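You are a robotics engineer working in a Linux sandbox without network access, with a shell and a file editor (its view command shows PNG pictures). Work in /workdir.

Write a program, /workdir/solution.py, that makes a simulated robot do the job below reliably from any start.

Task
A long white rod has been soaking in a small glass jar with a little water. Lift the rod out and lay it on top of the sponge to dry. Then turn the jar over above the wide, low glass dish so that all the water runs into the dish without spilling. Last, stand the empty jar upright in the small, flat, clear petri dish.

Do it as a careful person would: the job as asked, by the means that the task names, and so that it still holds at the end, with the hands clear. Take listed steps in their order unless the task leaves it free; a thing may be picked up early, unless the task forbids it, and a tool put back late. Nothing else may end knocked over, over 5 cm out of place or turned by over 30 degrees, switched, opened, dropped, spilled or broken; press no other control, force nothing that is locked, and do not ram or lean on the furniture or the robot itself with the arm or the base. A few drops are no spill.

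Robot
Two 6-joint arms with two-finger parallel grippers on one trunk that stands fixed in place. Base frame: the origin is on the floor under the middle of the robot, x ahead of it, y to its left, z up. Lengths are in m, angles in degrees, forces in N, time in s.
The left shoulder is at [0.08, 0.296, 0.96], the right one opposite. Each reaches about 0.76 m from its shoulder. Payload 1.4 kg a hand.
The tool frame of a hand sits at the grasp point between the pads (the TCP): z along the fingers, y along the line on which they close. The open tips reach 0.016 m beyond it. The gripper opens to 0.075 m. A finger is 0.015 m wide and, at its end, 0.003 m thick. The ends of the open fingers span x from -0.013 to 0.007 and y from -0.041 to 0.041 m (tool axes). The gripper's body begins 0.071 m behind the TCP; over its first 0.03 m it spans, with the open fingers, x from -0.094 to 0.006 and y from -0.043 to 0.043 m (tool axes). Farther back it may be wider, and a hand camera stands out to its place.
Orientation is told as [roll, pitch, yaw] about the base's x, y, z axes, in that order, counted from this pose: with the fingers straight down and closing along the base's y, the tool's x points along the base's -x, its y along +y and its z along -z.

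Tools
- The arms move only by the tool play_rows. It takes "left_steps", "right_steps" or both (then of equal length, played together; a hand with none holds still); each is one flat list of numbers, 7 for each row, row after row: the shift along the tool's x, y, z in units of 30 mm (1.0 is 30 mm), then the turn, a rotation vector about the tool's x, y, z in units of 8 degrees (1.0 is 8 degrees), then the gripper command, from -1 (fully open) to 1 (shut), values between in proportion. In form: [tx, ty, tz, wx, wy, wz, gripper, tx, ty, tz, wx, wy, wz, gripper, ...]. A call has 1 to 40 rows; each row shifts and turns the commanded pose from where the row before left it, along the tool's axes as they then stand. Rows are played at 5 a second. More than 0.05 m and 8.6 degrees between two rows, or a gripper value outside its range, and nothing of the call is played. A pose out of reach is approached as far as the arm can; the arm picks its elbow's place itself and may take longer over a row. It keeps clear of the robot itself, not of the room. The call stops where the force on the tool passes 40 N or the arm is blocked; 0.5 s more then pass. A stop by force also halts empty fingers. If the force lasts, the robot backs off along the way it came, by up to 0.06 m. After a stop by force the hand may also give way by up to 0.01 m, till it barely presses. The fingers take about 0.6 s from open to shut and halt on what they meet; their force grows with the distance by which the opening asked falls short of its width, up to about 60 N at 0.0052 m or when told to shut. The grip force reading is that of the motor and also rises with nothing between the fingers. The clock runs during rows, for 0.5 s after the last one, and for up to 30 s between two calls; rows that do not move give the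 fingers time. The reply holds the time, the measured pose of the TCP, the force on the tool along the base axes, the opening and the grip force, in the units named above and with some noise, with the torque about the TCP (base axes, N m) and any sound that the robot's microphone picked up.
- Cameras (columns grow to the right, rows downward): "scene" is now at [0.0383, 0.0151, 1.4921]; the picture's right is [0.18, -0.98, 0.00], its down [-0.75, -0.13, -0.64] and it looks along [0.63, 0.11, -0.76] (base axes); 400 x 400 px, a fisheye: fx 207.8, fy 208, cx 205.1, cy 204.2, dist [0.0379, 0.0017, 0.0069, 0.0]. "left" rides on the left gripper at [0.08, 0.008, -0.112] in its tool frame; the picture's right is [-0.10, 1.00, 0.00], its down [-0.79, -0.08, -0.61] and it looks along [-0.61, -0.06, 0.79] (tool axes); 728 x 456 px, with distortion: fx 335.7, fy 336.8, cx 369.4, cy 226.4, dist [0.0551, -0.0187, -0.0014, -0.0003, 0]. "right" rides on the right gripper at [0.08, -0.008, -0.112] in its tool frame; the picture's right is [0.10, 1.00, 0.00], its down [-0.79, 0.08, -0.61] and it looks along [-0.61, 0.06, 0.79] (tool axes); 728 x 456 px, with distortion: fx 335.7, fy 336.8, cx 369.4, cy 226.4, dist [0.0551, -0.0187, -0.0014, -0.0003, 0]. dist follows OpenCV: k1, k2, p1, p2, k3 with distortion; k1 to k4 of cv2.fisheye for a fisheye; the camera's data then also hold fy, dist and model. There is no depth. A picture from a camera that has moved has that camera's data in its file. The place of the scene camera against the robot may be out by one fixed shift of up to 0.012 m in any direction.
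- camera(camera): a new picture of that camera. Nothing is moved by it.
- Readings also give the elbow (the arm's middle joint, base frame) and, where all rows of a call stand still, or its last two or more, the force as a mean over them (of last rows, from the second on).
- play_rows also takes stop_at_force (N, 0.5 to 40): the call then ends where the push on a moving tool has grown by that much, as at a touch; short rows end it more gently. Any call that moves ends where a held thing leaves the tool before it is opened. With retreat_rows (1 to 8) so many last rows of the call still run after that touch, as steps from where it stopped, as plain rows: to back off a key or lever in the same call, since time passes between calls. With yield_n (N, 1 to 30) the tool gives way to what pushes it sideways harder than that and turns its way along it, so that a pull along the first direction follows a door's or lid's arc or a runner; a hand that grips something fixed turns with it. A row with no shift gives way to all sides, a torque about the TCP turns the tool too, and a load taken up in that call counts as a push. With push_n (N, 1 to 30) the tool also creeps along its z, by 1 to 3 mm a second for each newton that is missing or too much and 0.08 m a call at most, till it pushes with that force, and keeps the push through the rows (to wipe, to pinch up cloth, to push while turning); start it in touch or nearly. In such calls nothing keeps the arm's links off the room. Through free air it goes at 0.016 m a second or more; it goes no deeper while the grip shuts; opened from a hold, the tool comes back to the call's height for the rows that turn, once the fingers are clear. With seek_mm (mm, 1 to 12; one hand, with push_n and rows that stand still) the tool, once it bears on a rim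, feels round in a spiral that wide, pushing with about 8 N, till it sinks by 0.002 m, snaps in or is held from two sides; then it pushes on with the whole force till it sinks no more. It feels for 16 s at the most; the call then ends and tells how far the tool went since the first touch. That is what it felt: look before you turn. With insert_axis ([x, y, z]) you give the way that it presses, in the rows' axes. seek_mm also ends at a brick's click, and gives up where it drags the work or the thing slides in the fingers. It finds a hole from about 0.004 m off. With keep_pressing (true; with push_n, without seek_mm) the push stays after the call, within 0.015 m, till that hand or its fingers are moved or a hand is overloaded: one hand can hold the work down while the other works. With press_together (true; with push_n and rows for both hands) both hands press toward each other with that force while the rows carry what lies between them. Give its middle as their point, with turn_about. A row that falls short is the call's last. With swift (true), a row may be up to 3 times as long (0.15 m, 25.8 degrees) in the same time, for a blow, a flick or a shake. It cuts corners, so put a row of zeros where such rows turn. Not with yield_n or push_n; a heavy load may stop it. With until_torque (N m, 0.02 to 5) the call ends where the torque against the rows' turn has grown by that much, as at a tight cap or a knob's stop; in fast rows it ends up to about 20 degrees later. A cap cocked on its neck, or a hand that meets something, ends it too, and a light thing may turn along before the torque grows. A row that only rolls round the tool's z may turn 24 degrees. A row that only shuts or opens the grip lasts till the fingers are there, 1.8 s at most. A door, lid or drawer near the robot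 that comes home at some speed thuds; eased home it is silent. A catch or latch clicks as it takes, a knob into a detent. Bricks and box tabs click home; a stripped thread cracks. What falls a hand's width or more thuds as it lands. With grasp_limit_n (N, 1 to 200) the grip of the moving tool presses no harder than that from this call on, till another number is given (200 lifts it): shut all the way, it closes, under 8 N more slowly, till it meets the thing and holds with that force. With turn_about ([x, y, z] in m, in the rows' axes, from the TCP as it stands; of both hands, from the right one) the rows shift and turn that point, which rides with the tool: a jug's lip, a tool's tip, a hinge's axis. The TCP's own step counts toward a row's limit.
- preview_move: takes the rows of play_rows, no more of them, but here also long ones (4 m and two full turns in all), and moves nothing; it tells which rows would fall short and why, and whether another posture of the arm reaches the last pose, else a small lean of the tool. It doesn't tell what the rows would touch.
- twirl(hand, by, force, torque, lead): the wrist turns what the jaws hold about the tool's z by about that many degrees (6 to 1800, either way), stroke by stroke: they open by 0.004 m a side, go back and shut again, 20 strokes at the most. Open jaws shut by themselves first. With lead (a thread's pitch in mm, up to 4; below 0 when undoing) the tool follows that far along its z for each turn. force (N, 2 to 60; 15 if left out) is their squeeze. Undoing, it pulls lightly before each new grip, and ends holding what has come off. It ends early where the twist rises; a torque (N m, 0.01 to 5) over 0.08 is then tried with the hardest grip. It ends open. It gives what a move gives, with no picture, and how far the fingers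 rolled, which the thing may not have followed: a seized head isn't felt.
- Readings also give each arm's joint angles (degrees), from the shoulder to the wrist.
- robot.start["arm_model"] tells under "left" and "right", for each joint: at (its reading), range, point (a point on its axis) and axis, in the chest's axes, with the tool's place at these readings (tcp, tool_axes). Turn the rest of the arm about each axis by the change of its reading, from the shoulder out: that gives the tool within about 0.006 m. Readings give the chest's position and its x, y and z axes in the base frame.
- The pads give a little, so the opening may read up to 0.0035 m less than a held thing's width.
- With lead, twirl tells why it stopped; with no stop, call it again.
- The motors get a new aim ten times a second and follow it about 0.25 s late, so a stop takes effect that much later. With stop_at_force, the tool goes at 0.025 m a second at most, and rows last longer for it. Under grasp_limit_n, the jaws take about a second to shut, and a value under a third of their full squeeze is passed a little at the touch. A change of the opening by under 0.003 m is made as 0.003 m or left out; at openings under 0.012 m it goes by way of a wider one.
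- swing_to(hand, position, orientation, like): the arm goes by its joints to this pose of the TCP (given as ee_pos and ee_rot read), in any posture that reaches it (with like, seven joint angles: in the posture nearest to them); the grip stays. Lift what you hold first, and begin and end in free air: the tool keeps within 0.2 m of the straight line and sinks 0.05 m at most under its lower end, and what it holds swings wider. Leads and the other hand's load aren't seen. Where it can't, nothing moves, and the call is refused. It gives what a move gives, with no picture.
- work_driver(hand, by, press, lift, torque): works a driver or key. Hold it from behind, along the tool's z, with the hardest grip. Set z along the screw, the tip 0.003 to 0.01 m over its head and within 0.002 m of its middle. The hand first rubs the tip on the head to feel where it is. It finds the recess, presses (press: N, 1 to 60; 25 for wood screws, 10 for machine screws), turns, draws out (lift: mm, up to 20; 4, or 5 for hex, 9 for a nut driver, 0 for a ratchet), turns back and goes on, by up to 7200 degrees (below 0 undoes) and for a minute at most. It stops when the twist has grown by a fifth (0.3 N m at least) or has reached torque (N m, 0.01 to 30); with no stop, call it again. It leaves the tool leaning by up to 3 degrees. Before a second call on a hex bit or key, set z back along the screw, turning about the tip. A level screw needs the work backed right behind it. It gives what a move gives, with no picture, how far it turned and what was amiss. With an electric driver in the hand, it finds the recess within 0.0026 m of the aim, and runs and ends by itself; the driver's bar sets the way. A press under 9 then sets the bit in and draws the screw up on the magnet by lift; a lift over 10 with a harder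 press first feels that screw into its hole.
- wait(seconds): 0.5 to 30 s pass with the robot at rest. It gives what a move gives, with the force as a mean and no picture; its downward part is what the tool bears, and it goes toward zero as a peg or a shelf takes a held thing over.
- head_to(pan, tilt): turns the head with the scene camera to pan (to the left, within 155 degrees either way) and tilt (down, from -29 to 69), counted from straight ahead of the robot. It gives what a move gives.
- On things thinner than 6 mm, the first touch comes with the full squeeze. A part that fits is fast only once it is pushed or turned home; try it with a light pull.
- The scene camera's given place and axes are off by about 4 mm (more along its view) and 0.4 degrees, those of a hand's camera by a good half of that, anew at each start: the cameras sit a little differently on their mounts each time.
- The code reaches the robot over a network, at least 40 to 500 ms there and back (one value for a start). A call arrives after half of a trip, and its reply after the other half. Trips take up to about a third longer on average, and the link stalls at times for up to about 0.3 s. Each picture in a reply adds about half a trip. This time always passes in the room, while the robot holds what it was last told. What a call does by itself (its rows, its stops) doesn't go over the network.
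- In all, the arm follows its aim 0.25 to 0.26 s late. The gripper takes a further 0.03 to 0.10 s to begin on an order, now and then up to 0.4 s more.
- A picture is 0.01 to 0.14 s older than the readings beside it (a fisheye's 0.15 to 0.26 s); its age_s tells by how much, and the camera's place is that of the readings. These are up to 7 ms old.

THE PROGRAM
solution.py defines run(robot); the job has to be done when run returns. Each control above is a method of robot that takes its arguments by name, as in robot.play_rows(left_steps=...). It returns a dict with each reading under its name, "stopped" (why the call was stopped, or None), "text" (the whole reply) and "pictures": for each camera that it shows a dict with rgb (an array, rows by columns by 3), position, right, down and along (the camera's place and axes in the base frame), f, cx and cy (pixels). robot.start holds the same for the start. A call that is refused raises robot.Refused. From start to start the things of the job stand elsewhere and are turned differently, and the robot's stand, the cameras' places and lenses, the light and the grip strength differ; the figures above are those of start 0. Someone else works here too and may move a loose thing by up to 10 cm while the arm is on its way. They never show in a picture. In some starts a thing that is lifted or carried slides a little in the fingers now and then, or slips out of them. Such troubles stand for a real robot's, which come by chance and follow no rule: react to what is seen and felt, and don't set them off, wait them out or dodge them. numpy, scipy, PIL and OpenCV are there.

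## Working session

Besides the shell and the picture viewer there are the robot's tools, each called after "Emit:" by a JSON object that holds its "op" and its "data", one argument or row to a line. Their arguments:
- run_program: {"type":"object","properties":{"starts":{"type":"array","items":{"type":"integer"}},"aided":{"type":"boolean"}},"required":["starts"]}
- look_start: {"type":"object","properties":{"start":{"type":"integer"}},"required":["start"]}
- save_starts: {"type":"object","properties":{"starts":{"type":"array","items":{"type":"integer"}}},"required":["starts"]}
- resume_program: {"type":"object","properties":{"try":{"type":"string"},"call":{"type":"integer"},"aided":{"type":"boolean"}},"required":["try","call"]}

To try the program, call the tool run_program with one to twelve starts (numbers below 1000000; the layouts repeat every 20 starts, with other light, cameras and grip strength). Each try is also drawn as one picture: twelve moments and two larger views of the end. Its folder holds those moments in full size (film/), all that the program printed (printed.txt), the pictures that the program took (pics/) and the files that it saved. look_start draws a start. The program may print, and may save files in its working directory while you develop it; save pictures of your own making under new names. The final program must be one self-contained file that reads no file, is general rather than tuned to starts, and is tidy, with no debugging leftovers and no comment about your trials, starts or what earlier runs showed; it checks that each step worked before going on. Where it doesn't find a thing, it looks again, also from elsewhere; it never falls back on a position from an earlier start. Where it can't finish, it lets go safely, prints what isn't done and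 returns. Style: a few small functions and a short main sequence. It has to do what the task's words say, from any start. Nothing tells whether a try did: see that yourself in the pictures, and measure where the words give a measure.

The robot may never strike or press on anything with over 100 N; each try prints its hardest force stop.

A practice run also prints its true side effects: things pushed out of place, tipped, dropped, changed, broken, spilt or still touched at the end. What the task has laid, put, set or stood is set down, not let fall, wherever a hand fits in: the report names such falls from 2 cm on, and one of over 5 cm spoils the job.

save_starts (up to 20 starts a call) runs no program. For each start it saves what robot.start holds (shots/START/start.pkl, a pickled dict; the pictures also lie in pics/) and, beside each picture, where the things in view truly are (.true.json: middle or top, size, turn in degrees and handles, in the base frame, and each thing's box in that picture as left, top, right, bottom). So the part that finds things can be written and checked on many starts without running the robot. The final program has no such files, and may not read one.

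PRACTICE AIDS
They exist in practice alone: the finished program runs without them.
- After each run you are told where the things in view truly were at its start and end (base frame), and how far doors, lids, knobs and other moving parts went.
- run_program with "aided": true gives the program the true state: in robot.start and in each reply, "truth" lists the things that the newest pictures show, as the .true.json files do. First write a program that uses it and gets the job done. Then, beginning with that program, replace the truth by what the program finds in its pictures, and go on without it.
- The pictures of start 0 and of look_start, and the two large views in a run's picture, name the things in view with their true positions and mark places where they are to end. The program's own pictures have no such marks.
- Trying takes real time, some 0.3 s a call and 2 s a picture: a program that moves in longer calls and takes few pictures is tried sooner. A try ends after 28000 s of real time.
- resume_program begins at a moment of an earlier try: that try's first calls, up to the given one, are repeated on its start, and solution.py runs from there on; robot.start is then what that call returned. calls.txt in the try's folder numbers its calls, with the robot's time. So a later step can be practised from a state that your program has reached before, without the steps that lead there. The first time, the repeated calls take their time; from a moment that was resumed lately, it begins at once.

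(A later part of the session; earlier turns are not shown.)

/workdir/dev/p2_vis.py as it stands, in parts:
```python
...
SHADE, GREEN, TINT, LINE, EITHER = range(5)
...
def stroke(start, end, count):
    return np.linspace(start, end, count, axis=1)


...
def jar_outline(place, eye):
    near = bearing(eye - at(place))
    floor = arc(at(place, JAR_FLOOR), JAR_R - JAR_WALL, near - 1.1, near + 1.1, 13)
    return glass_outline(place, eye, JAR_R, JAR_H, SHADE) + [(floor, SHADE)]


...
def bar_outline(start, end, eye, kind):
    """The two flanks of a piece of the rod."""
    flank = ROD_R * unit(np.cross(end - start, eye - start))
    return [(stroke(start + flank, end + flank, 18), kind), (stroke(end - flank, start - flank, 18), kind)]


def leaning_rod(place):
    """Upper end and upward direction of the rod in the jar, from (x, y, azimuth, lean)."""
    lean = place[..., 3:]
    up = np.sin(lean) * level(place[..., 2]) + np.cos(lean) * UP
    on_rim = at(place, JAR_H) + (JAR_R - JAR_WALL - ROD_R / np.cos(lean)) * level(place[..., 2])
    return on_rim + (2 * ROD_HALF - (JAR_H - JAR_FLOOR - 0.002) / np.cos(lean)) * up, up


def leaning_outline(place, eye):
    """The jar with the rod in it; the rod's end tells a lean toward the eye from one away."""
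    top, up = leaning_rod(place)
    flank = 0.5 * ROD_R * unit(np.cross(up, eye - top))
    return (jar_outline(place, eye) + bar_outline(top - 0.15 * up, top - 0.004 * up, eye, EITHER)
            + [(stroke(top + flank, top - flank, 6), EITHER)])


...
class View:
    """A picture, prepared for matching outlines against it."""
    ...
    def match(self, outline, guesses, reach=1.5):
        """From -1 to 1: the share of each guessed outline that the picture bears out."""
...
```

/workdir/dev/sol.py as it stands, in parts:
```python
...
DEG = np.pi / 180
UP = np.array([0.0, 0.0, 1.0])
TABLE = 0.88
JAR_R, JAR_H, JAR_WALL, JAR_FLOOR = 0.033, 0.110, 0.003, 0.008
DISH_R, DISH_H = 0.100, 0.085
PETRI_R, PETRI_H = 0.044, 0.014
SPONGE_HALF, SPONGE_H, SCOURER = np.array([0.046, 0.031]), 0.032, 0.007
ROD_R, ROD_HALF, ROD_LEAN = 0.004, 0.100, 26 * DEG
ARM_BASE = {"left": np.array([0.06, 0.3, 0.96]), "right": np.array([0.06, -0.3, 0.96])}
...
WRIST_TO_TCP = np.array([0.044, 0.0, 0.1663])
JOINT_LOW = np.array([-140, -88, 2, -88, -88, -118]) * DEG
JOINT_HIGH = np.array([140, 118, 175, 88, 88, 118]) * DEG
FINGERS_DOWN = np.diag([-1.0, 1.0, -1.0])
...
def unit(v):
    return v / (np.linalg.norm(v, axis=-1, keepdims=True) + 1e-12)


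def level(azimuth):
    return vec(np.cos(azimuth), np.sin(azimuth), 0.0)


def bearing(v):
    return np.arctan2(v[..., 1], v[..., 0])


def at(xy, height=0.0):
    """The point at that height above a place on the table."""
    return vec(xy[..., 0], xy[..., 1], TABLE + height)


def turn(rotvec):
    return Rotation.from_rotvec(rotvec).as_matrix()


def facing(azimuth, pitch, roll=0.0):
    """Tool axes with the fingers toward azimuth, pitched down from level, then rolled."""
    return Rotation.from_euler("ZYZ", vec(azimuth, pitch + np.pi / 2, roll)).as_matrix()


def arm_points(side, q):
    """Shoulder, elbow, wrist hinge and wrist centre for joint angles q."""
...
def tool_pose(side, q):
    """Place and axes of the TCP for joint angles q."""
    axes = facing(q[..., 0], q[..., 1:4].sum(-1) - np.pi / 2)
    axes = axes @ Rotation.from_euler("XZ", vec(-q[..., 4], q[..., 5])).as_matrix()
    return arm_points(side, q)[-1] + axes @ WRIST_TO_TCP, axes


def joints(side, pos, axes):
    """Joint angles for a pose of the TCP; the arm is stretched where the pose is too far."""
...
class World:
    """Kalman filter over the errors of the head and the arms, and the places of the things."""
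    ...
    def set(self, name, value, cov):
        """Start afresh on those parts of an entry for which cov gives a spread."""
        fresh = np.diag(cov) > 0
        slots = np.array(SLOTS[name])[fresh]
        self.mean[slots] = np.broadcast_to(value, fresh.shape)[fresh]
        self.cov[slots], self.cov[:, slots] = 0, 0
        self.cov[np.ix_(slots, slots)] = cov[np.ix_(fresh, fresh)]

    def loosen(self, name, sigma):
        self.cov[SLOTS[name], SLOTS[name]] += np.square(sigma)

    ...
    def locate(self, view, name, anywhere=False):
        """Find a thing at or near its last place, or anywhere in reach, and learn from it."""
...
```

```bash
cd /workdir/dev; python3 - <<'E'
s=open('p2_vis.py').read()
s=s.replace('''    """The jar with the rod in it; the rod's end tells a lean toward the eye from one away."""''','''    """The rod in the jar; its end tells a lean toward the eye from one away."""''')
s=s.replace('''    return (jar_outline(place, eye) + bar_outline(top - 0.15 * up, top - 0.004 * up, eye, EITHER)
            + [(stroke(top + flank, top - flank, 6), EITHER)])''','''    return bar_outline(top - 0.15 * up, top - 0.004 * up, eye, EITHER) + [(stroke(top + flank, top - flank, 8), EITHER)]''')
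open('p2_vis.py','w').write(s)
s=open('p1_geo.py').read()
s=s.replace('[-140, -88, 2, -88','[-140, -88, 24, -88')
open('p1_geo.py','w').write(s)
E
cat > p4_arm.py <<'E'
# ---------------------------------------------------------------- the arm

class Trouble(Exception):
    """A step can't be done, or didn't work."""


def hand_balls(gap):
    """Balls (x, y, z, radius) in tool axes that cover the gripper and its camera."""
    balls = [(-0.044, 0, -0.125, 0.036), (-0.044, 0, -0.166, 0.038), (0.09, 0, -0.125, 0.02), (0.04, 0, -0.125, 0.012)]
    for side in (-1, 1):
        y = gap / 2
        balls += [(-0.002, side * (y + 0.002), 0.006, 0.01), (-0.008, side * (y + 0.004), -0.022, 0.017),
                  (-0.002, side * (y + 0.008), -0.056, 0.017), (-0.04, side * (y + 0.008), -0.06, 0.017),
                  (-0.015, side * 0.025, -0.087, 0.025), (-0.072, side * 0.025, -0.087, 0.025)]
    return np.array(balls)


def clearance(balls, posts):
    """Least gap between balls and the table or upright cylinders (x, y, radius, height)."""
    posts = np.array([*posts, (0, 0, 9, 0)])
    aside = np.linalg.norm(balls[:, None, :2] - posts[:, :2], axis=-1) - posts[:, 2]
    above = balls[:, None, 2] - TABLE - posts[:, 3]
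    gaps = np.hypot(np.maximum(aside, 0), np.maximum(above, 0)) + np.minimum(np.maximum(aside, above), 0)
    return (gaps - balls[:, 3:]).min()


def shifted(pose, shift):
    return pose[0] + shift, pose[1]


def line(start, end, count=5):
    """Poses along the straight way from one pose to another."""
    twist = Rotation.from_matrix(end[1] @ start[1].T).as_rotvec()
    return [(start[0] + t * (end[0] - start[0]), turn(t * twist) @ start[1]) for t in np.linspace(0, 1, count + 1)[1:]]


class Arm:
    """Moves one arm to true poses, allowing for its error and for its soft joints."""

    def __init__(self, robot, world, side):
        self.robot, self.world, self.side = robot, world, side
        self.note(robot.start)
        self.aim, self.trim, self.opening = self.q, np.zeros(6), 0.075

    def note(self, reply):
        axes = Rotation.from_euler("xyz", reply[self.side + "_ee_rot"], degrees=True).as_matrix() @ FINGERS_DOWN
        self.q = joints(self.side, np.array(reply[self.side + "_ee_pos"]), axes)
        self.gap = reply[self.side + "_finger_gap"]

    def pose(self):
        return tool_pose(self.side, self.q + self.world[self.side])

    def toward(self, point):
        return bearing(point[:2] - ARM_BASE[self.side][:2])

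    def slack(self, *poses):
        """How far the joints stay from their ends in these poses."""
        q = np.array([joints(self.side, *pose) for pose in poses]) - self.world[self.side]
        return min((q - JOINT_LOW).min(), (JOINT_HIGH - q).min())

    def balls(self, pose, gap):
        """Balls that cover hand, wrist and forearm in this pose."""
        hand = hand_balls(gap)
        hand[:, :3] = pose[0] + hand[:, :3] @ pose[1].T
        _, elbow, hinge, _ = arm_points(self.side, joints(self.side, *pose))
        return np.vstack([hand, np.c_[np.linspace(hinge, (hinge + elbow) / 2, 3), [0.045] * 3]])

    def play(self, path, **options):
        """Play a path of joint aims, one a row."""
        pos, axes = tool_pose(self.side, np.vstack([self.aim, path]))
        shifts = np.einsum("nji,nj->ni", axes[:-1], np.diff(pos, axis=0)) / 0.03
        turns = Rotation.from_matrix(axes[:-1].transpose(0, 2, 1) @ axes[1:]).as_rotvec(degrees=True) / 8
        rows = np.c_[shifts, turns, [1 - 2 * self.opening / 0.075] * len(path)]
        for start in range(0, len(rows), 40):
            reply = self.robot.play_rows(**{self.side + "_steps": rows[start:start + 40].ravel().tolist()}, **options)
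            self.note(reply)
            if reply["stopped"]:
                self.aim, self.trim = self.q, np.zeros(6)
                raise Trouble("the %s arm was stopped: %s" % (self.side, reply["stopped"]))
        self.aim = path[-1]

    def move(self, *poses, speed=0.15, spin=35 * DEG):
        """Go through poses, easing in and out; between two of them the joints move evenly."""
        goals = [joints(self.side, *pose) - self.world[self.side] + self.trim for pose in poses]
        knots = np.vstack([self.aim, np.clip(goals, JOINT_LOW - 1.5 * DEG, JOINT_HIGH + 1.5 * DEG)])
        fine = np.vstack([np.linspace(a, b, 10, endpoint=False) for a, b in zip(knots, knots[1:])] + [knots[-1]])
        pos, axes = tool_pose(self.side, fine)
        angles = Rotation.from_matrix(axes[:-1].transpose(0, 2, 1) @ axes[1:]).magnitude()
        times = np.r_[0, np.cumsum(np.maximum(np.linalg.norm(np.diff(pos, axis=0), axis=1) / speed, angles / spin) + 1e-6)]
        steps = np.r_[0.3, 0.7, np.ones(int(times[-1] * 5)), 0.7, 0.3]
        ticks = np.cumsum(steps) / steps.sum() * times[-1]
        self.play(np.array([np.interp(ticks, times, column) for column in fine.T]).T)

    def settle(self, pose, within=0.0015, tries=4):
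        """Push the aim past the joints' friction until the tool is at the pose."""
        for _ in range(tries):
            pos, axes = self.pose()
            if np.linalg.norm(pos - pose[0]) < within and Rotation.from_matrix(axes.T @ pose[1]).magnitude() < 1.2 * DEG:
                break
            miss = joints(self.side, *pose) - self.world[self.side] - self.q
            self.trim = np.clip(self.trim + 0.8 * miss, -4 * DEG, 4 * DEG)
            self.move(pose)

    def reach(self, *poses, within=0.0015, **pace):
        self.move(*poses, **pace)
        self.settle(poses[-1], within)

    def grip(self, opening, rows=3, **options):
        self.opening = opening
        self.play(np.tile(self.aim, (rows, 1)), **options)

    def view(self):
        self.world.loosen(self.side, 0.25 * DEG)
        return View(self.side, self.robot.camera(camera=self.side)["pictures"][self.side], self.q)


E
cat > p5_job.py <<'E'
# ---------------------------------------------------------------- looking

def head_view(robot):
    return View("scene", robot.camera(camera="scene")["pictures"]["scene"])


def posts(world, *names):
    sizes = {"jar": (JAR_R, JAR_H), "dish": (DISH_R, DISH_H), "petri": (PETRI_R, PETRI_H),
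             "sponge": (0.052, SPONGE_H + 2 * ROD_R)}
    return [(*world[name][:2], *sizes[name]) for name in names if name in world.known]


def first(candidates, what):
    for candidate in candidates:
        return candidate
    raise Trouble("no way to " + what)


def lookout(arm, xy, back, height):
    """A pose from which the hand's camera sees a place below the fingers."""
    azimuth = arm.toward(xy)
    poses = ((at(xy, height) - (back + more) * level(azimuth), facing(azimuth, (52 - 90 * more) * DEG))
             for more in np.arange(0, 0.2, 0.02))
    return first((pose for pose in poses if arm.slack(pose) > 3 * DEG), "look there")


def look(arm, *names):
    """Take a picture with the hand's camera; it and the names of the things found in it."""
    view = arm.view()
    world = arm.world
    seen = [name for name in names if world.locate(view, name, name not in world.known)]
    return view, seen


def survey(robot, arm, world):
    robot.head_to(pan=0, tilt=45)
    head = head_view(robot)
    for name in ("sponge", "jar", "dish"):
        world.locate(head, name, True)
    pos, _ = arm.pose()
    arm.move((pos + [-0.03, 0, 0.12], facing(0, 75 * DEG)), lookout(arm, world["jar"], 0.27, 0.24))
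    look(arm, "sponge", "jar", "dish", "petri")
    arm.move(lookout(arm, world["jar"] + [-0.04, -0.14], 0.2, 0.24))
    look(arm, "sponge", "jar", "dish", "petri")
    return head


def find_lean(world, views):
    guesses = np.tile(world["rod in jar"], (180, 1))
    guesses[:, 2] = np.linspace(-np.pi, np.pi, 180)
    score = sum(view.match(leaning_outline, np.c_[np.tile(world[view.name], (180, 1)), guesses], 2.0) for view in views)
    world.set("rod in jar", guesses[score.argmax()], np.diag([0, 0, 0.08, 0.02]) ** 2)
    world.known.add("rod in jar")


# ---------------------------------------------------------------- the rod

ROD_GRIP = 0.028


def rod_grasp(arm):
    top, up = leaning_rod(arm.world["rod in jar"])
    ahead = level(arm.toward(top))
    fingers = unit(ahead - (ahead @ up) * up)
    return top - ROD_GRIP * up, np.c_[-up, np.cross(up, fingers), fingers]


def pick_rod(robot, arm, world):
    arm.move(lookout(arm, world["jar"], 0.17, 0.2))
    view, seen = look(arm, "sponge", "jar", "dish", "petri")
    head = head_view(robot)
    world.locate(head, "jar")
    find_lean(world, [view, head])
    world.locate(view, "rod in jar")
    grasp = rod_grasp(arm)
    arm.reach(shifted(grasp, -0.06 * grasp[1][:, 2]), within=0.003)
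    look(arm, "jar", "rod in jar")
    grasp = rod_grasp(arm)
    arm.reach(*line(arm.pose(), grasp, 3), speed=0.06)
    look(arm, "rod in jar")
    arm.grip(0.022)
    arm.grip(0.0)
    print("rod gap", arm.gap)
    arm.view()
    length = 2 * ROD_HALF - ROD_GRIP
    pos, axes = arm.pose()
    tip = at(world["jar"], JAR_H + 0.025)
    ends = (facing(arm.toward(tip), pitch * DEG) for pitch in (0, -5, -10, -15, -20))
    end = first((a for a in ends if arm.slack((tip - length * a[:, 0], a)) > 3 * DEG), "lift the rod")
    arm.move(*[(p - length * a[:, 0], a) for p, a in line((pos + length * axes[:, 0], axes), (tip, end))], speed=0.08)
    print("rod gap", arm.gap)
    arm.view()
    return np.array([length - ROD_HALF, 0, 0])


def lay_plan(arm, world, centre):
    spot = at(world["sponge"], SPONGE_H + ROD_R)
    plans = []
    for azimuth, lean in itertools.product(np.arange(-180, 180, 10) * DEG, np.arange(-50, 51, 5) * DEG):
        along = level(azimuth)
        fingers = turn(lean * along) @ -UP
        axes = np.c_[along, np.cross(fingers, along), fingers]
        pose = spot - axes @ centre, axes
        if arm.slack(pose, shifted(pose, 0.05 * UP)) < 4 * DEG:
            continue
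        rod = np.c_[spot + np.linspace(-1, 1, 9)[:, None] * ROD_HALF * along, [ROD_R] * 9]
        room = min(clearance(arm.balls(pose, 0.03)[[0, 1, 2, 3, 6, 7, 8, 9, 12, 13, 14, 15, 16, 17, 18]], posts(world, "jar", "dish")),
                   clearance(rod + [0, 0, 0.03, 0], posts(world, "jar", "dish") + [(*world["petri"], PETRI_R, JAR_H)]))
        plans.append((min(room, 0.03) * 100 - 2 * abs(lean) + 0.3 * abs(np.cos(azimuth - world["sponge"][2])), pose, room, lean, azimuth))
    best = max(plans, key=lambda plan: plan[0])
    print("lay", best[2], np.degrees(best[3:]), np.degrees(joints(arm.side, *best[1])))
    return best[1]


def lay_rod(robot, arm, world, centre):
    pose = lay_plan(arm, world, centre)
    hover = first((p for p in (shifted(pose, h * UP - 0.05 * pose[1][:, 2] + 0.04 * pose[1][:, 0]) for h in (0.1, 0.08, 0.06, 0.04)) if arm.slack(p) > 2 * DEG), "hover")
    arm.move(hover)
    look(arm, "sponge", "jar", "petri")
    head_view(robot)
    pose = at(world["sponge"], SPONGE_H + ROD_R) - pose[1] @ centre, pose[1]
    arm.reach(shifted(pose, 0.025 * UP), speed=0.08)
    look(arm, "sponge", "petri")
    pose = at(world["sponge"], SPONGE_H + ROD_R) - pose[1] @ centre, pose[1]
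    arm.reach(shifted(pose, 0.006 * UP), speed=0.03)
    arm.reach(shifted(pose, -0.001 * UP), speed=0.02)
    arm.view()
    arm.grip(0.014)
    arm.grip(0.03)
    arm.view()
    arm.move(shifted(pose, -0.04 * pose[1][:, 2]), hover, speed=0.08)
    arm.grip(0.075)
    arm.view()


# ---------------------------------------------------------------- the jar

def jar_grasp(arm, world):
    plans = []
    for swing, pitch, height in itertools.product(np.arange(-25, 26, 5) * DEG, np.arange(20, 41, 2) * DEG, (0.065, 0.07, 0.075, 0.08, 0.085)):
        axes = facing(arm.toward(world["jar"]) + swing, pitch)
        pose = at(world["jar"], height) + 0.004 * axes[:, 2], axes
        if arm.slack(pose, shifted(pose, 0.03 * UP)) < 3 * DEG:
            continue
        room = clearance(arm.balls(pose, 0.075), posts(world, "sponge", "dish", "petri"))
        plans.append((min(room, 0.012) * 300 - abs(swing) - 2 * abs(pitch - 33 * DEG) - 30 * height, pose, room, swing, pitch, height))
    best = max(plans, key=lambda plan: plan[0])
    print("jar grasp", best[2], np.degrees(best[3:5]), best[5])
    return best[1]


def pick_jar(robot, arm, world):
    arm.move(lookout(arm, world["jar"], 0.17, 0.2))
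    look(arm, "sponge", "jar", "dish", "petri")
    grasp = jar_grasp(arm, world)
    offset = grasp[0] - at(world["jar"])
    for back in (0.09, 0.05):
        arm.reach((at(world["jar"]) + offset - back * grasp[1][:, 2], grasp[1]), speed=0.1)
        look(arm, "jar", "petri")
    grasp = at(world["jar"]) + offset, grasp[1]
    arm.settle(shifted(grasp, -0.05 * grasp[1][:, 2]), 0.001)
    arm.reach(*line(arm.pose(), grasp, 3), speed=0.04)
    look(arm, "jar")
    pos, axes = arm.pose()
    arm.grip(0.0)
    print("jar gap", arm.gap)
    arm.view()
    arm.reach(shifted(grasp, 0.03 * UP), speed=0.06, within=0.004)
    print("jar gap", arm.gap, np.degrees(arm.trim))
    arm.view()
    return axes.T @ (at(world["jar"]) - pos), axes.T @ UP


def jar_balls(pose, held):
    foot, up = pose[0] + pose[1] @ held[0], pose[1] @ held[1]
    side = unit(np.cross(up, pose[1][:, 1]))
    ring = JAR_R * level(np.arange(12) * np.pi / 6)[:, :2] @ [side, np.cross(up, side)]
    return np.c_[np.vstack([foot + ring, foot + JAR_H * up + ring]), np.zeros(24)]


def pour_path(arm, world, held, sign, short):
    pitch0 = np.arcsin(-held[1][2])
    azimuth = arm.toward(world["dish"])
    aim = at(world["dish"]) - short * level(azimuth)
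    path = []
    for roll, pitch in ((0, pitch0), (25, 25 * DEG), (50, 20 * DEG), (70, 17 * DEG), (85, 15 * DEG), (100, 12 * DEG), (113, 5 * DEG), (113, -10 * DEG), (113, -20 * DEG)):
        for less in np.arange(0, 30, 3) * DEG:
            axes = facing(azimuth, pitch - less, sign * roll * DEG)
            up = axes @ held[1]
            down = unit(up * up[2] - UP) if roll else -sign * axes[:, 1]
            lip = axes @ held[0] + JAR_H * up + JAR_R * down
            pose = aim - lip + 0.3 * UP, axes
            balls = np.vstack([arm.balls(pose, 0.066), jar_balls(pose, held)])
            for _ in range(4):
                balls = np.vstack([arm.balls(pose, 0.066), jar_balls(pose, held)])
                pose = shifted(pose, (0.02 - clearance(balls, posts(world, "dish", "sponge"))) * UP)
            if arm.slack(pose) > 2 * DEG:
                break
        else:
            return None
        path.append(pose)
        print("pour", roll, round(np.degrees(pitch - less)), round(np.degrees(np.arccos(up[2]))), (pose[0] + lip).round(3))
    return path


def pour(robot, arm, world, held):
    path = first((p for p in (pour_path(arm, world, held, 1, short) for short in (0, 0.02, 0.035, 0.05)) if p), "pour")
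    pos, axes = arm.pose()
    high = shifted((pos, axes), (path[0][0][2] - pos[2]) * UP - 0.04 * level(arm.toward(pos)))
    arm.move(high, speed=0.1)
    arm.view()
    head_view(robot)
    arm.reach(path[0], speed=0.1, within=0.005)
    arm.move(*path[1:3], spin=25 * DEG)
    for pose in path[3:]:
        arm.move(pose, spin=15 * DEG)
        arm.view()
        head_view(robot)
    robot.wait(seconds=2)
    arm.view()
    arm.move(*path[-2::-1], high)
    print("jar gap", arm.gap)
    arm.view()


def stand_jar(robot, arm, world, held):
    pitch0 = np.arcsin(-held[1][2])
    azimuth = arm.toward(world["petri"])
    axes = facing(azimuth, pitch0)
    pose = at(world["petri"], 0.002) - axes @ held[0], axes
    arm.move((at(world["petri"], 0.2) - 0.14 * level(azimuth) + 0.1 * level(azimuth + np.pi / 2), facing(azimuth, 55 * DEG)))
    look(arm, "petri", "sponge")
    arm.move((at(world["petri"], 0.15) - 0.1 * level(azimuth) + 0.085 * level(azimuth + np.pi / 2), facing(azimuth, 45 * DEG)))
    look(arm, "petri")
    pose = at(world["petri"], 0.002) - axes @ held[0], axes
    arm.reach(shifted(pose, 0.06 * UP), speed=0.1)
    arm.view()
    arm.reach(shifted(pose, 0.02 * UP), speed=0.05)
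    arm.view()
    for h in (0.01, 0.005, 0.0, -0.005):
        arm.move(shifted(pose, h * UP), speed=0.02)
        print("down", h, (arm.pose()[0] - pose[0]) * 1000)
    arm.view()
    arm.grip(0.075)
    arm.view()
    arm.move(*line(arm.pose(), shifted(arm.pose(), -0.09 * axes[:, 2]), 3), speed=0.06)
    arm.move(lookout(arm, world["petri"], 0.2, 0.22))
    look(arm, "petri", "sponge")
    head_view(robot)


def run(robot):
    world = World()
    arm = Arm(robot, world, "right")
    survey(robot, arm, world)
    centre = pick_rod(robot, arm, world)
    lay_rod(robot, arm, world, centre)
    held = pick_jar(robot, arm, world)
    pour(robot, arm, world, held)
    stand_jar(robot, arm, world, held)
E
cat > dbg.py <<'E'


# ======================= practice logging (not part of the final program)
import pickle as _pickle, traceback as _tb, sys as _sys
_run = run
_LOG = []
np.set_printoptions(precision=3, suppress=True, linewidth=170)
_NM = {'sponge': 'sponge', 'jar': 'rod jar', 'rod in jar': 'rod jar', 'dish': 'crystallising dish', 'petri': 'petri dish'}
class _Spy:
    def __init__(s, robot):
        s.r = robot; s.start = robot.start; s.Refused = robot.Refused; s.T = {}; s.n = 0; s.pics = 0; s.clock = 0; s.note(robot.start)
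    def note(s, r):
        s.clock = r.get('clock', s.clock)
        for t in r.get('truth', []):
            old = s.T.get(t['name'])
            if old and (np.abs(np.subtract(old['centre'], t['centre'])).max() > 0.0015 or abs(old.get('tilt', 0) - t.get('tilt', 0)) > 1):
                print('    ~ call', s.n, s.clock, t['name'][-8:], t['centre'], 'tilt', t.get('tilt'), 'yaw', t.get('yaw'))
            elif old: continue
            s.T[t['name']] = t
        for l in r['text'].split('\n'):
            if not l.startswith(('clock', 'left_', 'right_', 'chest', 'head pan', 'right joints allow', 'left joints allow', 'taken')): print('    !', s.n, l[:200])
    def __getattr__(s, name):
        def call(**k):
            r = getattr(s.r, name)(**k); s.n += 1; s.note(r)
            f = _sys._getframe(1); st = []
            while f and f.f_code.co_name != 'run': st.append(f.f_code.co_name); f = f.f_back
            _LOG.append(dict(n=s.n, name=name, args=k, reply=r, stack=st, mean=_W[0].mean.copy() if _W else None, cov=_W[0].cov.copy() if _W else None))
            return r
        return call
_W = []; _S = []
_init = World.__init__
def _i(self): _init(self); _W[:] = [self]
World.__init__ = _i
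_locate = World.locate
def _l(self, view, name, *a, **k):
    ok = _locate(self, view, name, *a, **k)
    t = _S[0].T.get(_NM.get(name)) if _S else None
    print('  loc', _S[0].n if _S else '', view.name, name, 'OK' if ok else '--', np.round(getattr(self, 'last', 0), 2), self[name], ((self[name][:2] - t['centre'][:2]) * 1000).round() if t else '')
    return ok
World.locate = _l
def run(robot):
    spy = _Spy(robot); _S[:] = [spy]
    try: _run(spy)
    except Exception: _tb.print_exc(file=_sys.stdout)
    _pickle.dump((robot.start, _LOG), open('log.pkl', 'wb'))
    print('.' * 1500 if _QUIET else '')
_QUIET = False
E
cat > build.sh <<'E'
cd /workdir/dev; cat p1_geo.py p2_vis.py p3_world.py p4_arm.py p5_job.py > sol.py; cat sol.py dbg.py > ../solution.py; python3 -c "import sol"
E
sh build.sh
```

```text
(no output)
```

Emit:
{"op": "run_program", "data": {
  "starts": [5],
  "aided": true
}}

```text
start 5: the program ran to its end; ended at 40 s after 24 calls; force stops 0; side effects: stir rod is still touched; picture: runs/009_start5/film.png
truly, at the start (base frame, m): white stirring rod middle [0.651, -0.029, 0.98], turned -45.0 degrees; sponge middle [0.515, -0.084, 0.896]; rod jar middle [0.636, -0.014, 0.935], turned -45.0 degrees; crystallising dish middle [0.602, 0.195, 0.922], turned -37.0 degrees; petri dish middle [0.632, -0.16, 0.887], turned -132.0 degrees; lab wipes box middle [0.545, 0.468, 1.051], turned -56.0 degrees; masking tape roll middle [0.771, -0.255, 0.904], turned -45.0 degrees
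truly, at the end (base frame, m): white stirring rod middle [0.637, -0.017, 1.098], turned -43.0 degrees; sponge middle [0.515, -0.084, 0.896]; rod jar middle [0.637, -0.017, 0.935], turned -46.0 degrees; crystallising dish middle [0.602, 0.195, 0.922], turned -37.0 degrees; petri dish middle [0.632, -0.16, 0.887], turned -132.0 degrees; lab wipes box middle [0.545, 0.468, 1.051], turned -56.0 degrees
  loc 2 scene sponge OK [-1.    0.96] [ 0.514 -0.08   0.459] [-1.  4.]
  loc 2 scene jar OK [-1.    0.91] [ 0.633 -0.011] [-3.  3.]
  loc 2 scene dish OK [-1.    0.97] [0.602 0.199] [-0.  4.]
  loc 4 right sponge OK [0.73 0.73] [ 0.513 -0.08   0.452] [-2.  4.]
  loc 4 right jar OK [0.8  0.82] [ 0.632 -0.008] [-4.  6.]
  loc 4 right dish OK [0.92 0.91] [0.6   0.204] [-2.  9.]
  loc 4 right petri OK [-1.    0.79] [ 0.626 -0.153] [-6.  7.]
  loc 6 right sponge OK [0.82 0.82] [ 0.508 -0.077  0.441] [-7.  7.]
  loc 6 right jar OK [0.79 0.8 ] [ 0.631 -0.007] [-5.  7.]
  loc 6 right dish OK [0.95 0.96] [0.598 0.203] [-4.  8.]
  loc 6 right petri OK [0.88 0.86] [ 0.624 -0.154] [-8.  6.]
  loc 8 right sponge -- [0.28 0.29] [ 0.508 -0.078  0.441] [-7.  6.]
  loc 8 right jar OK [0.86 0.87] [ 0.629 -0.01 ] [-7.  4.]
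  loc 8 right dish OK [0.84 0.84] [0.594 0.2  ] [-8.  5.]
  loc 8 right petri OK [0.47 0.02] [ 0.622 -0.157] [-10.   3.]
  loc 9 scene jar OK [0.9 0.9] [ 0.627 -0.011] [-9.  3.]
  loc 9 right rod in jar OK [1. 1.] [ 0.628 -0.011 -0.764  0.464] [-8.  3.]
  loc 13 right jar -- [0.17 0.33] [ 0.628 -0.011] [-8.  3.]
  loc 13 right rod in jar OK [0.84 0.85] [ 0.627 -0.01  -0.771  0.463] [-9.  4.]
  loc 19 right rod in jar OK [0.89 0.9 ] [ 0.627 -0.01  -0.774  0.462] [-9.  4.]
    ~ call 21 36.9 ring rod [0.651, -0.031, 0.979] tilt 27 yaw -47.0
    ~ call 21 36.9 rod jar [0.637, -0.017, 0.935] tilt 0 yaw -46.0
rod gap 0.0063
    ~ call 23 40.3 ring rod [0.637, -0.017, 1.097] tilt 2 yaw -43.0
rod gap 0.0063
lay 0.062000000000000055 [ 0. 80.] [ 14.025  38.979  66.809  74.212   0.    114.025]
Traceback (most recent call last):
  File "solution.py", line 780, in run
    try: _run(spy)
         ~~~~^^^^^
  File "solution.py", line 734, in run
    lay_rod(robot, arm, world, centre)
    ~~~~~~~^^^^^^^^^^^^^^^^^^^^^^^^^^^
  File "solution.py", line 594, in lay_rod
    hover = first((p for p in (shifted(pose, h * UP - 0.05 * pose[1][:, 2] + 0.04 * pose[1][:, 0]) for h in (0.1, 0.08, 0.06, 0.04)) if arm.slack(p) > 2 * DEG), "hover")
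  File "solution.py", line 493, in first
    raise Trouble("no way to " + what)
<run_path>.Trouble: no way to hover
```

```bash
cd /workdir; ls; ls dev runs; wc -l dev/p*.py dev/dbg.py; cat dev/build.sh; cat dev/p1_geo.py
```

```text
dev
m0.png
m1.png
m2.png
m3.png
m4.png
pics
runs
shots
solution.py
start0
dev:
base_exp.py
build.sh
data.py
dbg.py
e1.py
e2.py
e3.py
em.py
g3.py
g4.py
gt.pkl
gt.py
k.py
kin.py
kin0.py
mont.py
p1_geo.py
p2_vis.py
p3_world.py
p4_arm.py
p5_job.py
pour0.py
prof.py
sol.py
t1.py
t2.py
vis.py

runs:
002_start1
003_start5
004_start5
005_start0
005_start1
005_start10
005_start11
005_start2
005_start3
005_start4
005_start5
005_start6
005_start7
005_start8
005_start9
006_start7
007_start7
008_start7
009_start5
  101 dev/p1_geo.py
  192 dev/p2_vis.py
   68 dev/p3_world.py
  116 dev/p4_arm.py
  260 dev/p5_job.py
   17 dev/pour0.py
   36 dev/prof.py
   47 dev/dbg.py
  837 total
cd /workdir/dev; cat p1_geo.py p2_vis.py p3_world.py p4_arm.py p5_job.py > sol.py; cat sol.py dbg.py > ../solution.py; python3 -c "import sol"
"""Lay the rod on the sponge, empty the jar into the wide dish, stand the jar in the petri dish.

The arm's readings are some degrees off, so every picture is matched against the known
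shapes of the things; a Kalman filter learns their places and the arm's error together.
Lengths are in m; angles are in radians unless a name or a docstring says degrees.
"""
import itertools

import cv2
import numpy as np
from scipy.ndimage import map_coordinates
from scipy.optimize import least_squares
from scipy.spatial.transform import Rotation

DEG = np.pi / 180
UP = np.array([0.0, 0.0, 1.0])

TABLE = 0.88
JAR_R, JAR_H, JAR_WALL, JAR_FLOOR = 0.033, 0.110, 0.003, 0.008
DISH_R, DISH_H = 0.100, 0.085
PETRI_R, PETRI_H = 0.044, 0.014
SPONGE_HALF, SPONGE_H, SCOURER = np.array([0.046, 0.031]), 0.032, 0.007
ROD_R, ROD_HALF, ROD_LEAN = 0.004, 0.100, 26 * DEG

ARM_BASE = {"left": np.array([0.06, 0.3, 0.96]), "right": np.array([0.06, -0.3, 0.96])}
SHOULDER, UPPER_ARM, FOREARM, FOREARM_BEND, WRIST = 0.02, 0.264, 0.2522, 13.76 * DEG, 0.074
WRIST_TO_TCP = np.array([0.044, 0.0, 0.1663])
JOINT_LOW = np.array([-140, -88, 24, -88, -88, -118]) * DEG
JOINT_HIGH = np.array([140, 118, 175, 88, 88, 118]) * DEG
FINGERS_DOWN = np.diag([-1.0, 1.0, -1.0])


# ---------------------------------------------------------------- geometry

def vec(*parts):
    """Stack broadcastable components along a new last axis."""
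    return np.stack(np.broadcast_arrays(*parts), -1)


def unit(v):
    return v / (np.linalg.norm(v, axis=-1, keepdims=True) + 1e-12)


def level(azimuth):
    return vec(np.cos(azimuth), np.sin(azimuth), 0.0)


def bearing(v):
    return np.arctan2(v[..., 1], v[..., 0])


def at(xy, height=0.0):
    """The point at that height above a place on the table."""
    return vec(xy[..., 0], xy[..., 1], TABLE + height)


def turn(rotvec):
    return Rotation.from_rotvec(rotvec).as_matrix()


def facing(azimuth, pitch, roll=0.0):
    """Tool axes with the fingers toward azimuth, pitched down from level, then rolled."""
    return Rotation.from_euler("ZYZ", vec(azimuth, pitch + np.pi / 2, roll)).as_matrix()


def arm_points(side, q):
    """Shoulder, elbow, wrist hinge and wrist centre for joint angles q."""
    out = level(q[..., 0])
    fore = q[..., 1] + q[..., 2] - np.pi / 2
    points = [ARM_BASE[side] + SHOULDER * out]
    for length, pitch in ((UPPER_ARM, q[..., 1] - np.pi / 2), (FOREARM, fore - FOREARM_BEND),
                          (WRIST, fore + q[..., 3])):
        points.append(points[-1] + length * (np.cos(pitch)[..., None] * out - np.sin(pitch)[..., None] * UP))
    return points


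def tool_pose(side, q):
    """Place and axes of the TCP for joint angles q."""
    axes = facing(q[..., 0], q[..., 1:4].sum(-1) - np.pi / 2)
    axes = axes @ Rotation.from_euler("XZ", vec(-q[..., 4], q[..., 5])).as_matrix()
    return arm_points(side, q)[-1] + axes @ WRIST_TO_TCP, axes


def joints(side, pos, axes):
    """Joint angles for a pose of the TCP; the arm is stretched where the pose is too far."""
    wrist = pos - axes @ WRIST_TO_TCP - ARM_BASE[side]
    azimuth, fingers = bearing(wrist), axes[:, 2]
    out, across = level(azimuth), level(azimuth + np.pi / 2)
    pitch = np.arctan2(-fingers[2], fingers @ out)
    ahead, above = wrist @ out - SHOULDER - WRIST * np.cos(pitch), wrist[2] + WRIST * np.sin(pitch)
    span = np.hypot(ahead, above)
    inner = [np.arccos(np.clip((a * a + span * span - b * b) / (2 * a * span), -1, 1))
             for a, b in ((UPPER_ARM, FOREARM), (FOREARM, UPPER_ARM))]
    shoulder = np.pi / 2 - np.arctan2(above, ahead) - inner[0]
    elbow = inner[0] + inner[1] + FOREARM_BEND
    unrolled = facing(azimuth, pitch)[:, 0]
    roll = np.arctan2(axes[:, 0] @ np.cross(fingers, unrolled), axes[:, 0] @ unrolled)
    return np.array([azimuth, shoulder, elbow, pitch + np.pi / 2 - shoulder - elbow,
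                     np.arcsin(np.clip(fingers @ across, -1, 1)), roll])
```

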